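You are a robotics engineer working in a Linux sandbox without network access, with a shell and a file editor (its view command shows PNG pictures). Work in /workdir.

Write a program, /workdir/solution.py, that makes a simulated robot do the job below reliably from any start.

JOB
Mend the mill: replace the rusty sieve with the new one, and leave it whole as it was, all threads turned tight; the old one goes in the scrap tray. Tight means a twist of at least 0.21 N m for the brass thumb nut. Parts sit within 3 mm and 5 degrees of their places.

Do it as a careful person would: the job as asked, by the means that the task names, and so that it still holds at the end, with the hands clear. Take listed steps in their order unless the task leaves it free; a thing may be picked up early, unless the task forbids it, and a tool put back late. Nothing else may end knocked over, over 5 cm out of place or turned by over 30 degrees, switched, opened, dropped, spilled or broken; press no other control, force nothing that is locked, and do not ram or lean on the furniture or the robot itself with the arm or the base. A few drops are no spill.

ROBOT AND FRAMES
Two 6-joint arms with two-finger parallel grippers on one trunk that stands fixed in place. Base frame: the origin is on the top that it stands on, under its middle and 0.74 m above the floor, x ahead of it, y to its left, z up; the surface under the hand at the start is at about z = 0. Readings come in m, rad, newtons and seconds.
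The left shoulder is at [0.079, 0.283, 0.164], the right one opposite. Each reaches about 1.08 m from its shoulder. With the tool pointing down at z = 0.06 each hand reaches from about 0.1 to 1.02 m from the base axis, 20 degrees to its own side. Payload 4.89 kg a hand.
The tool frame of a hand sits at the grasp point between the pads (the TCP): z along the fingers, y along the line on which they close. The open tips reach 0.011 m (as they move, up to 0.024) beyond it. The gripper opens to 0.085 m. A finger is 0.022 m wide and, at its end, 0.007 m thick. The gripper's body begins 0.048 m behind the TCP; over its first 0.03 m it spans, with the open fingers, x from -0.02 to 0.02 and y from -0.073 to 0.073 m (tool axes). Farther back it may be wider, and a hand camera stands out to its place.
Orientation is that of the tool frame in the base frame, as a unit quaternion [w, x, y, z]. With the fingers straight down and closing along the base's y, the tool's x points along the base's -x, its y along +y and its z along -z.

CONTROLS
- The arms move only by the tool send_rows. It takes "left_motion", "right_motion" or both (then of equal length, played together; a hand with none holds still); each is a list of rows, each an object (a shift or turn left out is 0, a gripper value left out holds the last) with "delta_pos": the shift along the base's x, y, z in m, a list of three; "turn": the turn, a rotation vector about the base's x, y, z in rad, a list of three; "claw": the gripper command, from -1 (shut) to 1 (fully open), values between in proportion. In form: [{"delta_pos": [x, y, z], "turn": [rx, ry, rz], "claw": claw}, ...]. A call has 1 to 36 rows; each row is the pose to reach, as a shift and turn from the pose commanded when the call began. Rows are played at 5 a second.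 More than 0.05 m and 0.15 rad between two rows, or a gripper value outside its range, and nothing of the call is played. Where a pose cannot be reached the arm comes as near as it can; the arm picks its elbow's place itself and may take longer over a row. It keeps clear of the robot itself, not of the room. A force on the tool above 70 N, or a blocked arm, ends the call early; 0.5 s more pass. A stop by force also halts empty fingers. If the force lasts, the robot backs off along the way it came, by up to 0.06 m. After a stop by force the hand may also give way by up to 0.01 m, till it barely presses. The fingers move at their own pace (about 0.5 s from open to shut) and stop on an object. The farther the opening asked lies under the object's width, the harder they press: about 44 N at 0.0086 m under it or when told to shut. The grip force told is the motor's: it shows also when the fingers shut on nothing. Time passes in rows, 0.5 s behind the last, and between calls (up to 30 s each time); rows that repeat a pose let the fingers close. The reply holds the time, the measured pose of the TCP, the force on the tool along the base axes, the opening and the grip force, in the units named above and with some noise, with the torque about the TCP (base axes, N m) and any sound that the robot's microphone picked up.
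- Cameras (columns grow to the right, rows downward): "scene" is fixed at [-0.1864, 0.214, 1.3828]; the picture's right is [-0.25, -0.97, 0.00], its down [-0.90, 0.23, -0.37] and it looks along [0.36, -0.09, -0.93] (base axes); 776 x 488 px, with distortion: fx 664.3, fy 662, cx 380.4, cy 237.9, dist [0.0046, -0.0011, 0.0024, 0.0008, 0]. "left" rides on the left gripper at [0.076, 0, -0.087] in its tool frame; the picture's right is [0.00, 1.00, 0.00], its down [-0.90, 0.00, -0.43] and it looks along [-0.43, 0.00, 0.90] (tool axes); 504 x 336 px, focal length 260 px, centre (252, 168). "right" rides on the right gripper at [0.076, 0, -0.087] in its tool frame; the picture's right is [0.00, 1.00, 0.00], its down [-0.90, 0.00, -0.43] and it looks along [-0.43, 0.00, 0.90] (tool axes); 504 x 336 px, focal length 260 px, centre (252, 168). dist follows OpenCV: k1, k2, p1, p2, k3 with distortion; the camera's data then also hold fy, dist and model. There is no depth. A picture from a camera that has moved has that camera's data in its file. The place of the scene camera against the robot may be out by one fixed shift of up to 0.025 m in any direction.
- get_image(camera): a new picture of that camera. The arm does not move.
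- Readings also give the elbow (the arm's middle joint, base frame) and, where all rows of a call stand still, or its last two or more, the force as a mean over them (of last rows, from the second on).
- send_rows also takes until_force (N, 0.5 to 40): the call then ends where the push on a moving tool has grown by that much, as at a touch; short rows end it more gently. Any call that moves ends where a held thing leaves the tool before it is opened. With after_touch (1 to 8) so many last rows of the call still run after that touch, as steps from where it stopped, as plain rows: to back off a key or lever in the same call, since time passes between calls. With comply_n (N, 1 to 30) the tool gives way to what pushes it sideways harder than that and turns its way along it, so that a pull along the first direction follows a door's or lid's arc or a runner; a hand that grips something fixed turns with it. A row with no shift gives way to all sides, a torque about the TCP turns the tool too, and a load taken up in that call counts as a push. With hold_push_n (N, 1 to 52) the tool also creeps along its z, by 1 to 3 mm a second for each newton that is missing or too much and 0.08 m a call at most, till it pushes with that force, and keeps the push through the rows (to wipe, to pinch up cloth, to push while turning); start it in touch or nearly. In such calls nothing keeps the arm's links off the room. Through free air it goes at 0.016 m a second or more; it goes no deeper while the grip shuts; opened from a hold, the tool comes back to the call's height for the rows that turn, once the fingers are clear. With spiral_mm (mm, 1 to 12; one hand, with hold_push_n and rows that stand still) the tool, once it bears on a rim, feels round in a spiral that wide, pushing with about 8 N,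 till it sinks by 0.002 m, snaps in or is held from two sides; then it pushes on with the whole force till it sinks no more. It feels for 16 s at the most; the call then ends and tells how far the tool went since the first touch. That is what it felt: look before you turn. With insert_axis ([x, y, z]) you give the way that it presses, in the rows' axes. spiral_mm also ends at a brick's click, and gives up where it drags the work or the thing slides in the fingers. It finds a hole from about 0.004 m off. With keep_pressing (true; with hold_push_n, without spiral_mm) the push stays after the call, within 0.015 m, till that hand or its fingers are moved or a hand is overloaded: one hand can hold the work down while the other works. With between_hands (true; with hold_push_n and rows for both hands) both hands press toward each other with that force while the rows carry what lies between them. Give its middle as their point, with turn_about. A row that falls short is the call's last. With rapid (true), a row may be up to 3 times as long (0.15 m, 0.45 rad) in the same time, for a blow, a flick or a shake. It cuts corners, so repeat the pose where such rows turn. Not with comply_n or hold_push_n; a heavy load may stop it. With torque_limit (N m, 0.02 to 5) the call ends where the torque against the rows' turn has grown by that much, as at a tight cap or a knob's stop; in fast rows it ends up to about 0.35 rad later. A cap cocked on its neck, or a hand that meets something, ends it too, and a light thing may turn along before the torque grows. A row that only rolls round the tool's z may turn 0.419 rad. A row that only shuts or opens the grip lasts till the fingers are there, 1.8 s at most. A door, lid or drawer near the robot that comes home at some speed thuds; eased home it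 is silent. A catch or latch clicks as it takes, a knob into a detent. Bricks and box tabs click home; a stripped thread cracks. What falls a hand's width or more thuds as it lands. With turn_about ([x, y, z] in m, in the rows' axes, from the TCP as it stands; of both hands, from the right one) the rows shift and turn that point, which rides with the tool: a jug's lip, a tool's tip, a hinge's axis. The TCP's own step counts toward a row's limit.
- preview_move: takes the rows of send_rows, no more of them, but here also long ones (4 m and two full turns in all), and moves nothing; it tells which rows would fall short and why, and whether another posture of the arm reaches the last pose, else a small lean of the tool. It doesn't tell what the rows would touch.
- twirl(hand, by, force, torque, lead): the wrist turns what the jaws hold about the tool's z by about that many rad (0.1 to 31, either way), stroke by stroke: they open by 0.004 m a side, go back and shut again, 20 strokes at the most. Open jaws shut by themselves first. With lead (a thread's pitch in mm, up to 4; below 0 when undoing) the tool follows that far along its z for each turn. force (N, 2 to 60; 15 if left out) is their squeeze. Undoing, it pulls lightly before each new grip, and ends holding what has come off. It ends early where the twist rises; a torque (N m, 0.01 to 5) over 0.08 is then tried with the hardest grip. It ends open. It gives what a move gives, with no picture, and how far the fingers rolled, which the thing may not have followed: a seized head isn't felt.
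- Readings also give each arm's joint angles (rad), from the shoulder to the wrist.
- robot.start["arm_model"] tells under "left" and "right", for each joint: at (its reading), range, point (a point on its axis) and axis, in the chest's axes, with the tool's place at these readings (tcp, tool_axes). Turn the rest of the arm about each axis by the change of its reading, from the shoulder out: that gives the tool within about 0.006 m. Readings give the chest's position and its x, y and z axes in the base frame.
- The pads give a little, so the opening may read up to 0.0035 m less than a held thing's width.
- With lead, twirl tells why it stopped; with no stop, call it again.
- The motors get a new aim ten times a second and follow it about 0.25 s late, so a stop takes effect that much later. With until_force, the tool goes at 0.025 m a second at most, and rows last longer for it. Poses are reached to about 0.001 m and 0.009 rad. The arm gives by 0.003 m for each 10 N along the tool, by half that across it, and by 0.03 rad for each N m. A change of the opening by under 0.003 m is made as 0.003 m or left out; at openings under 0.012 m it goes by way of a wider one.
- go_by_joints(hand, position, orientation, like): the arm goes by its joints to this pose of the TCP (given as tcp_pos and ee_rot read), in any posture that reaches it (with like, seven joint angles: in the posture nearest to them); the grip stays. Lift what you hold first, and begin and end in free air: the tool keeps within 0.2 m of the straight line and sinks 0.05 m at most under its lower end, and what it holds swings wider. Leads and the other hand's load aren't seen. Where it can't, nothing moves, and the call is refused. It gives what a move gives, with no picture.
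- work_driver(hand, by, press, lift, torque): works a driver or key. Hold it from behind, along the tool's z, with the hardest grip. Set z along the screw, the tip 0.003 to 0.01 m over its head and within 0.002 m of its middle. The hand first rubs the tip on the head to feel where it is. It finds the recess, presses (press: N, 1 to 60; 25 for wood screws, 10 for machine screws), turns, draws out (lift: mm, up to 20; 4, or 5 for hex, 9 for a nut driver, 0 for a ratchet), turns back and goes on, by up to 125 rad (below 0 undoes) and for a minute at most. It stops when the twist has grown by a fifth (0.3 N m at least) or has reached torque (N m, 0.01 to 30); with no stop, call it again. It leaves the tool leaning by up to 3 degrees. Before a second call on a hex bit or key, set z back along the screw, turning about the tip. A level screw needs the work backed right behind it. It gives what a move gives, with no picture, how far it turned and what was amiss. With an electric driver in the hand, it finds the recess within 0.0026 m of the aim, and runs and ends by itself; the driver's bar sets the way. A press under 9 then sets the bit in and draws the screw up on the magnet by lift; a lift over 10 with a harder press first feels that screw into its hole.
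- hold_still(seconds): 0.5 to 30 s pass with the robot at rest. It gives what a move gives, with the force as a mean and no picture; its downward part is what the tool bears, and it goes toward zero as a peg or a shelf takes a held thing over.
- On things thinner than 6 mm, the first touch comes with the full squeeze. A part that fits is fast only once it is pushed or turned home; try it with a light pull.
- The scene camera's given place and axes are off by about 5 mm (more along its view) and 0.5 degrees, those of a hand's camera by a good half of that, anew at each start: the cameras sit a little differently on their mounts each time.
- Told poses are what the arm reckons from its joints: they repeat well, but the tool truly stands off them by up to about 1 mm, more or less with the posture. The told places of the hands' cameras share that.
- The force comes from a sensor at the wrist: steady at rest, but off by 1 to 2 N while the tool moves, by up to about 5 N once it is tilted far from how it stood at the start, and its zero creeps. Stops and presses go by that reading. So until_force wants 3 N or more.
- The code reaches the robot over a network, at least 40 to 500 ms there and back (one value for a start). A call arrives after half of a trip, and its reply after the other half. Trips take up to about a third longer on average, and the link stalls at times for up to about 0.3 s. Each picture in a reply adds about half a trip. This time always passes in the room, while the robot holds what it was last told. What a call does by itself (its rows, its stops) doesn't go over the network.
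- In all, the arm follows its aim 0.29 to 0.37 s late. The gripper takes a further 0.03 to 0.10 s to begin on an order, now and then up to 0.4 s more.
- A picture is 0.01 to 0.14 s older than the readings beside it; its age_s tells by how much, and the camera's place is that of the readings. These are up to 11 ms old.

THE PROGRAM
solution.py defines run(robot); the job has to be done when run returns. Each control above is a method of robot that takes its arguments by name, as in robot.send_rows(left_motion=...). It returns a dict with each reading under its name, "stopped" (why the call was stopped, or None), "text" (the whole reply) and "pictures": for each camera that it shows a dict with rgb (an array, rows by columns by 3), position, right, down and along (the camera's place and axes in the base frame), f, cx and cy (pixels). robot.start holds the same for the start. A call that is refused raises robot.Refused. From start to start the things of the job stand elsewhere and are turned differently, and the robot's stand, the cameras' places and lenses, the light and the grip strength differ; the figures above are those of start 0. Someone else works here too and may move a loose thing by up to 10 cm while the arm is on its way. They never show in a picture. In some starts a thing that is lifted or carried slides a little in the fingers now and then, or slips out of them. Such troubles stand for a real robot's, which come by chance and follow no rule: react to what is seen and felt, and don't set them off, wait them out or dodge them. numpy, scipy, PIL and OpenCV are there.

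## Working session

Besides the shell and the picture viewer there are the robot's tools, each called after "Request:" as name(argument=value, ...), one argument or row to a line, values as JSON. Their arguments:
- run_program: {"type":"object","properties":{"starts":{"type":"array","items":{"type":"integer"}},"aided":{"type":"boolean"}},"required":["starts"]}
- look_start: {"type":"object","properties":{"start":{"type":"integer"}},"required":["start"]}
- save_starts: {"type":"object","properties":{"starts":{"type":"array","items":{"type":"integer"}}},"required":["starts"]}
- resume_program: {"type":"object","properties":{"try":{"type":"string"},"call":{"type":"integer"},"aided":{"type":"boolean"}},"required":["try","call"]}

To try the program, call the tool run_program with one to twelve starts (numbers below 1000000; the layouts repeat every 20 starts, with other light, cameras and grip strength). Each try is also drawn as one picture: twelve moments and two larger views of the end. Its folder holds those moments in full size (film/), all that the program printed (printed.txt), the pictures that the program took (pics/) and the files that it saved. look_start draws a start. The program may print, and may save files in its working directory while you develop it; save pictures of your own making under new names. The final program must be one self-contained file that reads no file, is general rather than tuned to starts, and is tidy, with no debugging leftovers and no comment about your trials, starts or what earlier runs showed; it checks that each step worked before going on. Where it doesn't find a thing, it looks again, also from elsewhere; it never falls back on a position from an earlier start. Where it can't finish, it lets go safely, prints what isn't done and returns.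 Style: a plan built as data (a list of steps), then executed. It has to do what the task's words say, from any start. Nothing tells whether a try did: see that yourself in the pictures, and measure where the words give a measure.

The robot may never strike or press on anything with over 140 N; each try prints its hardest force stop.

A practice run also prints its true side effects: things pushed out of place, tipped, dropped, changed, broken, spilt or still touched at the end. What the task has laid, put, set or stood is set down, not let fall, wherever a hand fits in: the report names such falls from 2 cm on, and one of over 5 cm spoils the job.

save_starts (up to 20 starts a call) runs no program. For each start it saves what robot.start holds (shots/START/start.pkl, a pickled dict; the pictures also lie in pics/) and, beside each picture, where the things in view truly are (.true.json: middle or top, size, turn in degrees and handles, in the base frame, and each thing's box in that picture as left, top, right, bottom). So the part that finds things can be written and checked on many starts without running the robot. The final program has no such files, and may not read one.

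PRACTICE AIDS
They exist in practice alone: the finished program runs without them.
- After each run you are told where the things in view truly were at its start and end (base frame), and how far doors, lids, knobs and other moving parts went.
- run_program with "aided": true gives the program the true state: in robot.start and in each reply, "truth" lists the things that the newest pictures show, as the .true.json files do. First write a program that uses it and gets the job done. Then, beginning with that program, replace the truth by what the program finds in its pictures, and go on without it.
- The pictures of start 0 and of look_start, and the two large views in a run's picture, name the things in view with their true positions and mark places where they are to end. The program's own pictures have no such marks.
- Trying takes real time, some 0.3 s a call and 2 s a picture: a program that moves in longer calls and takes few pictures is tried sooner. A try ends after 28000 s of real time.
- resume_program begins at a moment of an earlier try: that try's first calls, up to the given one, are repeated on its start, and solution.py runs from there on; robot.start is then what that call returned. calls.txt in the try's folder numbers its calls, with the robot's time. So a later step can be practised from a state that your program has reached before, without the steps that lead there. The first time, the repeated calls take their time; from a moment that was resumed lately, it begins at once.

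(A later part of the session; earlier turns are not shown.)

View /tmp/s.png

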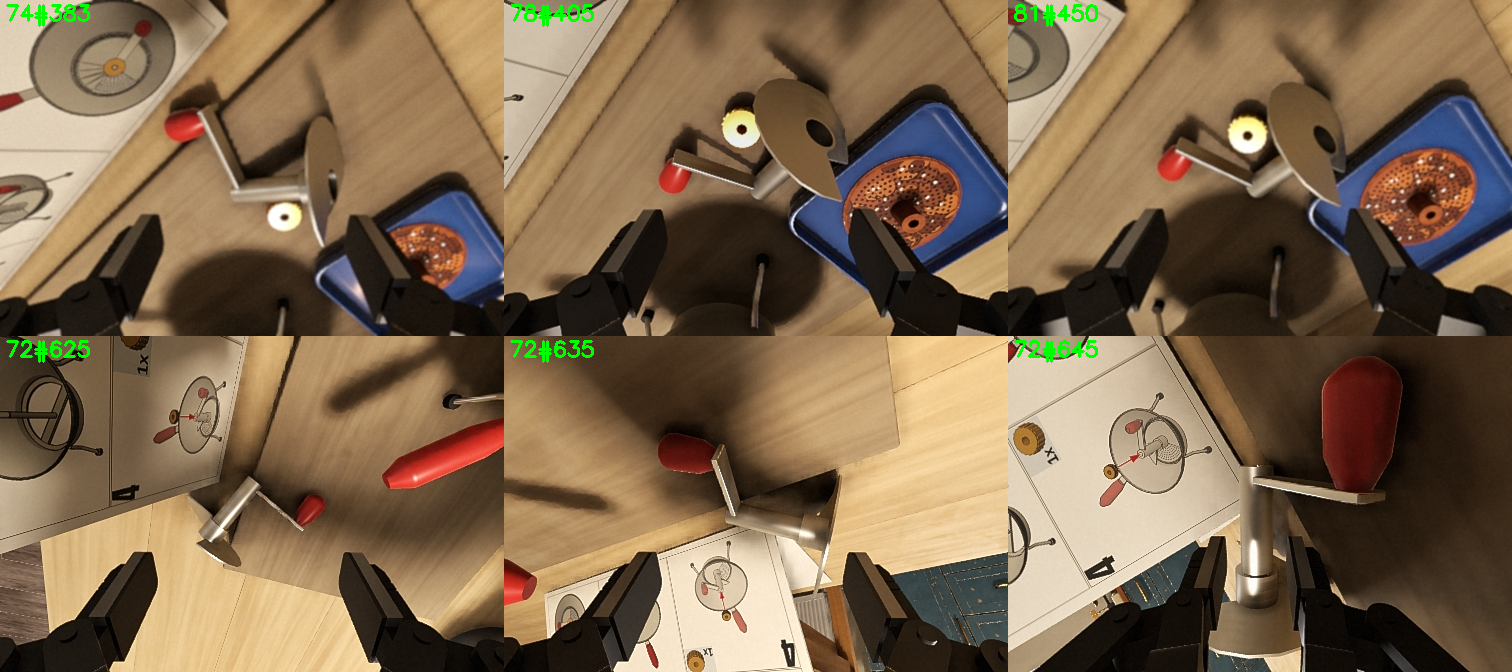

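```bash
cd /workdir; wc -l src/*.py; cat src/10_geometry.py src/20_parts.py
```

```text
  123 src/10_geometry.py
  244 src/20_parts.py
  242 src/30_vision.py
  194 src/40_arm.py
  127 src/50_room.py
  689 src/60_job.py
 1619 total
"""Mend the vegetable mill: swap its rusty sieve for the new one and build it up again.

The parts are found by matching their outlines in the pictures of the hand cameras. Grips and
paths are chosen against a point model of the work place, so a part that was moved or has slipped
out of the fingers is looked for, set upright where need be, and taken again. PLAN, at the end,
lists the steps. Lengths are in metres; yaw, lean, tilt and bearings are in degrees.
"""
from contextlib import suppress
from dataclasses import dataclass, field, replace
from functools import cached_property, lru_cache
from itertools import islice, product

import cv2
import numpy as np
from scipy.ndimage import map_coordinates
from scipy.optimize import least_squares
from scipy.spatial import cKDTree
from scipy.spatial.transform import Rotation

# ---------------------------------------------------------------- geometry

X, Y, UP = np.eye(3)
DOWNWARD = np.diag([-1.0, 1.0, -1.0])


def unit(v):
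    return v / np.maximum(np.linalg.norm(v, axis=-1, keepdims=True), 1e-12)


def rotation(vector):
    return Rotation.from_rotvec(vector).as_matrix()


def rotation_vector(matrix):
    return Rotation.from_matrix(matrix).as_rotvec()


def turn(axis, degrees):
    return rotation(np.multiply.outer(np.radians(degrees), axis))


def bearing(v):
    return np.degrees(np.arctan2(v[1], v[0]))


def wrap(degrees):
    return (degrees + 180) % 360 - 180


def level_distance(a, b):
    return np.linalg.norm((a - b)[..., :2], axis=-1)


def polar(radius, degrees, z=0.0):
    a = np.radians(degrees)
    return np.stack(np.broadcast_arrays(radius * np.cos(a), radius * np.sin(a), z), -1)


def lattice(half, step):
    """Points of a regular grid about the origin, with the given half extent along each axis."""
    ticks = [np.arange(-round(h / step), round(h / step) + 1) * step for h in half]
    return np.stack(np.meshgrid(*ticks, indexing='ij'), -1).reshape(-1, len(half))


class Pose:
    """A rigid placement, or a stack of them: pose @ pose chains two, pose(points) carries points along."""

    def __init__(self, p=(0, 0, 0), r=np.eye(3)):
        self.p = np.array(p, float)
        self.r = np.array(np.broadcast_to(r, self.p.shape + (3,)), float)

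    @staticmethod
    def stack(poses):
        return Pose([pose.p for pose in poses], [pose.r for pose in poses])

    def __getitem__(self, index):
        return Pose(self.p[index], self.r[index])

    def __call__(self, points):
        return np.asarray(points) @ self.r.swapaxes(-1, -2) + (self.p if self.p.ndim == 1 else self.p[:, None])

    def __matmul__(self, other):
        return Pose(self.p + np.einsum('...ij,...j->...i', self.r, other.p), self.r @ other.r)

    def __add__(self, shift):
        return Pose(self.p + shift, self.r)

    @property
    def inverse(self):
        return Pose(-np.einsum('...i,...ij->...j', self.p, self.r), self.r.swapaxes(-1, -2))

    @property
    def z(self):
        return self.p[..., 2]

    @property
    def yaw(self):
        return bearing(self.r[:, 0])

    @property
    def tilt(self):
        return np.degrees(np.arccos(np.clip(self.r[..., 2, 2], -1, 1)))

    def at_height(self, z):
        return Pose([*self.p[:2], z], self.r)

    def backed(self, distance):
        return self + self.r[:, 2] * -distance

    def nudged(self, change, pivot=np.zeros(3)):
        """Shifted by change[:3] and turned by change[3:], in the outer axes, about its own point pivot."""
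        r = rotation(change[..., 3:]) @ self.r
        return Pose(self.p + change[..., :3] + np.einsum('...ij,...j->...i', self.r - r, pivot), r)


def upright(p, yaw=0.0):
    return Pose(p, turn(UP, yaw))


def pointing_down(yaw=0.0, lean=0.0):
    """Tool axes with the fingers down. The hand leans toward the bearing yaw, away from its camera."""
    return turn(UP, yaw) @ turn(Y, lean) @ DOWNWARD

# ---------------------------------------------------------------- the things of the job

BOARD_Z, TRAY_FLOOR_Z = 0.012, 0.016
TRUNK_RADIUS = 0.12
WORK_DEPTH = 0.30                                           # from the mill to just short of the leaflet
BOARD_MIDDLE, BOARD_HALF = (0.06, 0.0), (0.15, 0.32)        # from the mill, short of the board's edges
RIM_RADIUS, RIM_Z, BOWL_Z = 0.100, 0.117, 0.044
BOWL_WALL = [BOWL_Z, 0.060, RIM_Z], [0.058, 0.058, 0.098]   # heights, radii
POST_TOP = 0.158
HANDLE_Z = 0.107
THREAD_LENGTH, PITCH = 0.008, 0.00125
SIDES = unit(lattice((1, 1, 1), 0.25)[np.abs(lattice((1, 1, 1), 0.25)).max(1) == 1])


def ring(radius, z):
    """Points and tangents of a level circle."""
    degrees = np.linspace(0, 360, int(np.clip(radius * 2500, 16, 120)), endpoint=False)
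    return polar(radius, degrees, z), polar(1, degrees + 90)


def stroke(corners, step=0.003):
    """Points and tangents of a polyline."""
    points, tangents = [], []
    for a, b in zip(np.array(corners[:-1]), np.array(corners[1:])):
        count = max(1, round(np.linalg.norm(b - a) / step))
        points.append(a + np.outer((np.arange(count) + 0.5) / count, b - a))
        tangents.append(np.tile(unit(b - a), (count, 1)))
    return np.vstack(points), np.vstack(tangents)


def square(half, z, corner=0.0):
    """Points and tangents of a level square, without the ends of its sides."""
    points, tangents = stroke([(half, corner - half, z), (half, half - corner, z)], 0.005)
    quarters = Pose(np.zeros((4, 3)), turn(UP, np.arange(4) * 90))
    return quarters(points).reshape(-1, 3), quarters(tangents).reshape(-1, 3)


def lathe(*profile, step=0.006):
    """Points on the round surface that has this profile of (radius, z) corners."""
    corners = [(radius, 0, z) for radius, z in profile]
    return np.vstack([polar(radius, np.linspace(0, 360, 4 + int(2 * np.pi * radius / step), endpoint=False), z)
                      for radius, _, z in [*corners, *stroke(corners, step)[0]]])


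@dataclass(eq=False)
class Grip:
    """A way to hold a part. Its poses are given in the frame of the part."""
    tool: Pose              # the tool as it holds the part
    thickness: float        # what the jaws then span
    cost: float
    play: float = 0.018     # by how much the open jaws are wider
    entry: Pose = None      # the tool as it comes to the part, if a finger first has to hoist that
    hoist: Pose = Pose()    # where this brings the part

    def __post_init__(self):
        self.entry = self.entry or self.tool

    @property
    def hoists(self):
        return self.entry is not self.tool

    @property
    def opening(self):
        return self.thickness + self.play

    @property
    def squeeze(self):
        return max(self.thickness - 0.009, 0.0)

    def effort(self, pose):
        """Its cost with the part at this pose. A hoist that goes sideways rolls the part away."""
        return self.cost + 8 * abs(pose.r[2] @ rotation_vector(self.hoist.r))

    def hoisted(self, shape, pose):
        """Where the part is when the jaws shut. Hoisted, it still bears on what bore it."""
        raised = pose @ self.hoist
        return raised + (pose(shape.body)[:, 2].min() - raised(shape.body)[:, 2].min()) * UP


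def grips_across(height, thickness, yaws, leans, touches):
    """Grips across a round section. Leans, and touches (x and z of the section on the pads), come best first."""
    return [Grip(Pose((0, 0, height), pointing_down(yaw, lean)) @ Pose((-x, 0, -z)), thickness,
                 0.3 * (lean != leans[0]) + 0.1 * (lean < 0) + 0.2 * rank)
            for yaw, lean, (rank, (x, z)) in product(yaws, leans, enumerate(touches))]


@dataclass(eq=False)
class Shape:
    """A thing in its own frame: z up its axis, the origin under its middle."""
    name: str
    colour: str
    patch: np.ndarray                             # points that show the colour
    body: np.ndarray                              # points on its surface
    edges: list                                   # (points, tangents) of its sharp edges
    rounds: list = field(default_factory=list)    # cylinders on the axis: (radius, bottom, top)
    balls: list = field(default_factory=list)     # (centre, radius)
    accents: list = field(default_factory=list)   # lines that count once more in telling one attitude from another
    blanks: list = field(default_factory=list)    # lines on its plain top, where an edge speaks against the attitude
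    screens: list = field(default_factory=list)   # points on pieces that stand out and hide other things
    grips: list = field(default_factory=list)
    seat: float = 0.0                             # its height in the mill
    rest_tilts: tuple = (0,)                      # tilts at which it may be put down, best first
    yaw_shows: bool = False

    @cached_property
    def middle(self):
        return (self.body.min(0) + self.body.max(0)) / 2

    @cached_property
    def size(self):
        return np.ptp(self.body, axis=0).max()

    @cached_property
    def radius(self):
        return np.hypot(*self.body.T[:2]).max()

    @cached_property
    def sketches(self):
        """Its outline and accents from each of SIDES, as a fixed number of points spread evenly over the picture."""
        sketches = []
        for side in SIDES:
            lines = np.array(self.outline(self.middle + 0.2 * side, self.accents))
            length = np.cumsum(np.linalg.norm(np.cross(lines[1], side), axis=1))
            sketches.append(lines[:, np.searchsorted(length, np.linspace(0, length[-1], 90))])
        return np.array(sketches)

    def outline(self, eye, accents=()):
        """Points and tangents of the edges and silhouettes that can be seen from eye."""
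        pieces = [*self.edges, *accents]
        for radius, bottom, top in self.rounds:
            if (top - bottom) * np.hypot(*eye[:2]) > 0.003 * np.linalg.norm(eye):
                spread = np.degrees(np.arccos(min(1.0, radius / np.hypot(*eye[:2]))))
                for side in (bearing(eye) - spread, bearing(eye) + spread):
                    pieces.append(stroke([polar(radius, side, bottom), polar(radius, side, top)]))
        for centre, radius in self.balls:
            sight = unit(eye - centre)
            across = unit(np.cross(sight, X if abs(sight[0]) < 0.9 else Y))
            axes = np.array([across, np.cross(sight, across), sight])
            points, tangents = ring(radius, 0.0)
            pieces.append((centre + points @ axes, tangents @ axes))
        points, tangents = (np.vstack(column) for column in zip(*pieces))
        seen = ~self.hides(points, eye)
        return points[seen], tangents[seen]

    def hides(self, points, eye, slack=0.0004):
        ray = eye - points
        hidden = np.zeros(len(points), bool)
        rise = np.where(np.abs(ray[:, 2]) < 1e-9, 1e-9, ray[:, 2])
        nearest = -np.sum(points[:, :2] * ray[:, :2], 1) / np.maximum(np.sum(ray[:, :2] ** 2, 1), 1e-12)
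        for radius, bottom, top in self.rounds:
            ends = np.sort([(bottom + slack - points[:, 2]) / rise, (top - slack - points[:, 2]) / rise], 0)
            first, last = np.maximum(ends[0], 0), np.minimum(ends[1], 1)
            passing = points + ray * np.minimum(np.maximum(nearest, first), last)[:, None]
            hidden |= (first < last) & (np.hypot(passing[:, 0], passing[:, 1]) < radius - slack)
        for centre, radius in self.balls:
            along = np.maximum(np.sum((centre - points) * unit(ray), 1), 0)
            hidden |= np.linalg.norm(points + unit(ray) * along[:, None] - centre, axis=1) < radius - slack
        return hidden


ALL_ROUND = np.arange(0, 360, 30)


def rim_grip(yaw, roll, hoist, depth, gap):
    """A pinch on the rim of a sieve that lies hub down. One finger comes in depth under the rim, at a gap from it,
    and hoists it about the far side of the rim."""
    frame, axes = upright(0.002 * UP, yaw), turn(Y, -90) @ turn(UP, roll)
    tip = Pose(r=turn(Y, hoist))
    entry = Pose(0.054 * X, tip.r) @ Pose((0.0235 - depth, 0, gap - 0.009), axes)
    return Grip(frame @ Pose(0.062 * X, axes), 0.004, 3.0 + hoist / 15 + 60 * (0.013 - depth) + 0.3 * (gap < 0.003),
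                entry=frame @ entry, hoist=frame @ Pose(-0.054 * X) @ tip @ Pose(0.054 * X) @ frame.inverse)


RIM_GRIPS = [rim_grip(*numbers) for numbers in
             product(range(0, 360, 15), (-90, 90), (10, 22, 35), (0.013, 0.009, 0.006), (0.004, 0.002))]


def sieve_shape(name, colour):
    return Shape(name, colour,
                 patch=np.vstack([polar(radius, ALL_ROUND, 0.002) for radius in (0.025, 0.042)]),
                 body=lathe((0.054, 0.0), (0.054, 0.004), (0.050, 0.002), (0.010, 0.002), (0.010, 0.024)),
                 edges=[ring(0.0544, 0.0025), ring(0.0508, 0.003), ring(0.0102, 0.024), ring(0.010, 0.002),
                        ring(0.0041, 0.024), ring(0.0056, 0.0), ring(0.0544, 0.0)],
                 accents=[ring(0.0041, 0.024), ring(0.0056, 0.0)] * 4,
                 rounds=[(0.0544, 0.0, 0.0025), (0.0102, 0.002, 0.024)],
                 grips=RIM_GRIPS + grips_across(0.0167, 0.020, ALL_ROUND, (30, 0, 15, 45, 60, -15, -30, -45, -60),
                                                [(0, 0.0154), (0, 0.019)]),
                 seat=0.048, rest_tilts=(0, 30, 50))


OLD_SIEVE = sieve_shape('rusty sieve', 'rust')
NEW_SIEVE = sieve_shape('new sieve', 'white')

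FACE_GRIPS = [Grip(Pose(0.0085 * UP, turn(UP, yaw) @ turn(X, side)) @ Pose(-0.018 * UP), 0.017, 1.5)
              for yaw, side in product(range(0, 360, 15), (-90, 90))]
NUT = Shape('thumb nut', 'brass',
            patch=polar(0.010, ALL_ROUND, 0.012),
            body=lathe((0.008, 0.0), (0.008, 0.007), (0.0158, 0.007), (0.0158, 0.017), (0.005, 0.017)),
            edges=[ring(0.0151, 0.017), ring(0.0159, 0.0075), ring(0.004, 0.017), ring(0.004, 0.0),
                   ring(0.008, 0.0), ring(0.008, 0.0075)],
            accents=[ring(0.004, 0.017), ring(0.0043, 0.0)] * 2 + [
                stroke(polar(0.0159, degrees, np.array([0.009, 0.015])), 0.0015) for degrees in range(0, 360, 15)],
            blanks=[ring(0.0095, 0.017)],
            rounds=[(0.0151, 0.015, 0.017), (0.0159, 0.0075, 0.0158), (0.008, 0.0, 0.0075)],
            grips=FACE_GRIPS + grips_across(0.012, 0.032, ALL_ROUND, (0, *range(-165, 181, 15)),
                                            [(0, 0.016), (0, 0.020), (0.008, 0.021), (-0.008, 0.021)]),
            seat=0.138, rest_tilts=(0, 44, 70, 90, 180))

BLADE_DEGREES = np.linspace(-102, 170, 55)
BLADE = polar(0.0493, BLADE_DEGREES, np.interp(BLADE_DEGREES, [75, 110, 140, 170], [0.001, 0.004, 0.0115, 0.023]))
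LEVER = [stroke([(0.010, y, 0.078), (0.062, y, 0.078)]) for y in (-0.007, 0.007)]
KNOB = np.array([0.07, 0.0, 0.110])
KNOB_BODY = lathe((0.008, 0.076), (0.0115, 0.112), (0.005, 0.120)) + KNOB * X
CRANK = Shape('crank', 'red',
              patch=KNOB - np.outer(np.linspace(-0.004, 0.022, 6), UP),
              body=np.vstack([lathe((0.0125, 0.0), (0.0125, 0.019), (0.010, 0.019), (0.010, 0.0845)),
                              *(BLADE * [share, share, 1] for share in (0.5, 0.75, 1)),
                              *(points for points, _ in LEVER), KNOB_BODY]),
              edges=[ring(0.0102, 0.0845), ring(0.004, 0.0845), *LEVER,
                     stroke([BLADE[0] * [0.3, 0.3, 1], *BLADE, BLADE[-1] * [0.3, 0.3, 1]], 0.004)],
              rounds=[(0.0125, 0.0, 0.019), (0.0102, 0.019, 0.0845)],
              balls=[(KNOB, 0.0115)],
              screens=[np.vstack([points for points, _ in LEVER]), KNOB_BODY],
              grips=(grips_across(0.0686, 0.020, (0, 180), (0,), [(0, 0.0154)])
                     + grips_across(0.050, 0.020, ALL_ROUND, (0, *range(-135, 136, 15)), [(0, 0.012)])),
              seat=0.054, rest_tilts=(0, 25, 110), yaw_shows=True)

# The mill's x points along its handle.
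HANDLE = Pose(HANDLE_Z * UP, turn(Y, 90))(lathe((0.0125, 0.105), (0.0125, 0.205)))
LEG = np.vstack([lathe((0.007, BOARD_Z), (0.007, 0.018)) + 0.094 * X,
                 *(stroke([(0.094, y, 0.018), (0.062, y, 0.062)])[0] for y in (-0.003, 0.003))])
MILL = Shape('mill', 'white',
             patch=polar(0.085, ALL_ROUND, 0.096),
             body=np.vstack([lathe((0.059, 0.044), (0.059, 0.060), (RIM_RADIUS, RIM_Z), step=0.004),
                             lathe((0.054, 0.044), (0.004, 0.044), (0.004, POST_TOP)),
                             *(LEG @ turn(UP, degrees).T for degrees in (0, 120, 240)), HANDLE]),
             edges=[ring(RIM_RADIUS, RIM_Z), ring(RIM_RADIUS - 0.0036, RIM_Z), ring(0.0033, POST_TOP)],
             screens=[HANDLE])

TRAY = Shape('scrap tray', 'blue',
             patch=lattice((0.06, 0.06, 0), 0.03),
             body=np.vstack([square(0.080, z)[0] for z in (0.0, 0.007, 0.014)]),
             edges=[square(0.080, 0.012, 0.015)], yaw_shows=True)
```

```bash
cd /workdir; cat src/50_room.py
```

```text
# ---------------------------------------------------------------- the work place

# Keep-out face beyond the mill, where the leaflet stands, and the patch of board kept for loose parts.
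BEYOND = lattice((0, 0.36, 0.135), 0.015) @ np.array([X, Y, UP + 0.37 * X]) + (WORK_DEPTH, 0, 0.135)
SPOTS = lattice((0.06, 0.26, 0), 0.02) + (0.10, 0, BOARD_Z)


class Room:
    """Where the things are believed to be, and the grips and ways that have room among them."""

    def __init__(self):
        self.places = {}
        self.origin = None

    @property
    def mill(self):
        return self.places[MILL]

    def cloud(self, without=None):
        bodies = [pose(shape.body) for shape, pose in self.places.items() if shape is not without]
        return np.vstack([self.origin + BEYOND, *bodies])

    def on_post(self, pose):
        return level_distance(pose.p, self.mill.p) < 0.005 and pose.tilt < 8 and pose.z > 0.04

    def assembly(self):
        return [shape for shape, pose in self.places.items() if shape is MILL or self.on_post(pose)]

    def shift_mill(self, point):
        """Put the mill, with all that is on its post, on the vertical through the point."""
        shift = (point - self.mill.p) * (1, 1, 0)
        for shape in self.assembly():
            self.places[shape] += shift

    def in_bowl(self, shape, pose):
        middle = pose(shape.middle)
        return level_distance(middle, self.mill.p) < RIM_RADIUS and middle[2] > 0.045

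    def in_tray(self, points):
        return np.abs(self.places[TRAY].inverse(points)[..., :2]).max() < 0.075

    def floor(self, point):
        """The height of the board, or of the tray's floor, under the point."""
        return TRAY_FLOOR_Z if self.in_tray(point) else BOARD_Z

    def stood(self, shape, pose):
        """The pose made exactly upright on what bears it, or None if the part isn't standing so."""
        if self.on_post(pose):
            heights = [np.clip(pose.z, shape.seat, shape.seat + THREAD_LENGTH * (shape is NUT))]
        else:
            heights = [self.floor(pose.p), 0.0]
        for z in heights:
            if np.radians(pose.tilt) * shape.radius < 0.005 and abs(pose.z - z) < 0.004:
                return upright(pose.at_height(z).p, pose.yaw)
        return None

    def clearance(self, shape, points):
        """How far the points are from all things but the part, as seen from above."""
        return cKDTree(self.cloud(shape)[:, :2]).query(points[..., :2])[0]

    def free_spots(self, shape, beside, count=3):
        """Spots on the board for the part, at least so far beside the mill: roomy, near, and rather not on the
        side of the mill's handle."""
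        offsets = SPOTS[np.abs(SPOTS[:, 1]) >= beside]
        spots = self.origin + offsets
        room = self.clearance(shape, spots) - shape.radius
        merit = (np.minimum(room, 0.05) - 0.05 * level_distance(spots, self.places[shape].p)
                 - 0.03 * (offsets[:, 1] * self.mill.r[1, 0] > -0.01))
        chosen = []
        for spot in spots[np.argsort(-merit)]:
            if len(chosen) < count and all(level_distance(spot, other) > 0.05 for other in chosen):
                chosen.append(spot)
        return chosen

    def grip_room(self, arm, shape, grip, rest=None):
        """The gap that the arm keeps from other things as it comes to take the part, or leaves it at the rest."""
        pose = rest or self.places[shape]
        tool = pose @ (grip.tool if rest else grip.entry)
        standoff, body, others = tool.backed(STANDOFF), pose(shape.body), self.cloud(shape)
        floor = 0.0005 + (self.floor(tool.p) if body[:, 2].min() > BOARD_Z / 2 else 0.0)
        near = Pose.stack([tool, tool.backed(STANDOFF / 2)])
        rises = np.arange(0, max(SAFE_Z - standoff.z, 0.01), 0.03)
        far = Pose.stack([standoff + rise * UP for rise in rises])
        gap = np.inf
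        for tools in (near, far):
            gap = min(gap, hand_gap(tools, grip.opening, others))
            if gap <= 0 or hand_gap(tools, grip.opening, body, floor) < 0.0005:
                return 0.0
        held = hand_gap(Pose.stack([pose @ grip.tool]), grip.thickness + 0.002, body)
        shutting = (hand_gap(near[:1], width, others, floor + 0.001)
                    for width in np.arange(grip.thickness, grip.opening, 0.008))
        if not rest and (held < 0.0005 or min(shutting) <= 0):
            return 0.0
        joints = arm.wrist_joints(tool + -0.015 * UP)[:2, None]
        return min(gap, np.linalg.norm(others - joints, axis=2).min() - WRIST_RADIUS)

    def way(self, arm, load, start, rest):
        """Tool poses that take the load from the tool pose start to above its rest: (way out, pose above), or None."""
        shape, end = load.shape, rest @ load.pose.inverse
        body, others = load.pose(shape.body), self.cloud(load.shape)
        tree = cKDTree(others)

        def lifted(tool, level):
            return tool + max(level - tool(body)[:, 2].min(), 0.001) * UP

        def crowding(*corners):
            tools = Pose.stack([pose for a, b in zip(corners, corners[1:]) for pose in arm.route(a, b, 0.006)])
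            points = tools(body[::2])
            gaps = np.r_[tree.query(points, distance_upper_bound=0.007)[0].ravel(),
                         points[..., 2].min() - BOARD_Z + 0.007, hand_gap(tools[::3], load.grip.thickness, others)]
            return np.maximum(0.006 - gaps, 0).sum()

        if not self.on_post(rest) and crowding(end + 0.008 * UP, end + 0.06 * UP) > 0:
            return None
        over_post = self.in_bowl(shape, start @ load.pose) or self.on_post(rest)
        for level in np.array([0.05, 0.09, 0.13, POST_TOP + 0.008, 0.19, 0.22])[3 * over_post:]:
            exits = [[lifted(start, level)]]
            if not self.on_post(start @ load.pose) and crowding(start, *exits[0]) > 0:
                for rise, shift, degrees in product((0.006, 0.03), (0.02, 0.05), range(0, 360, 45)):
                    raised = lifted(start, BOARD_Z) + rise * UP
                    aside = raised + polar(shift, degrees)
                    exits.append([raised, aside, lifted(aside, level)])
            out = min(exits, key=lambda poses: crowding(start, *poses) + 0.002 * len(poses))
            if crowding(out[-1], lifted(end, level)) == 0:
                return [*out[:-1], lifted(out[-1], level + HEADROOM)], lifted(end, level + HEADROOM)
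        return None
```

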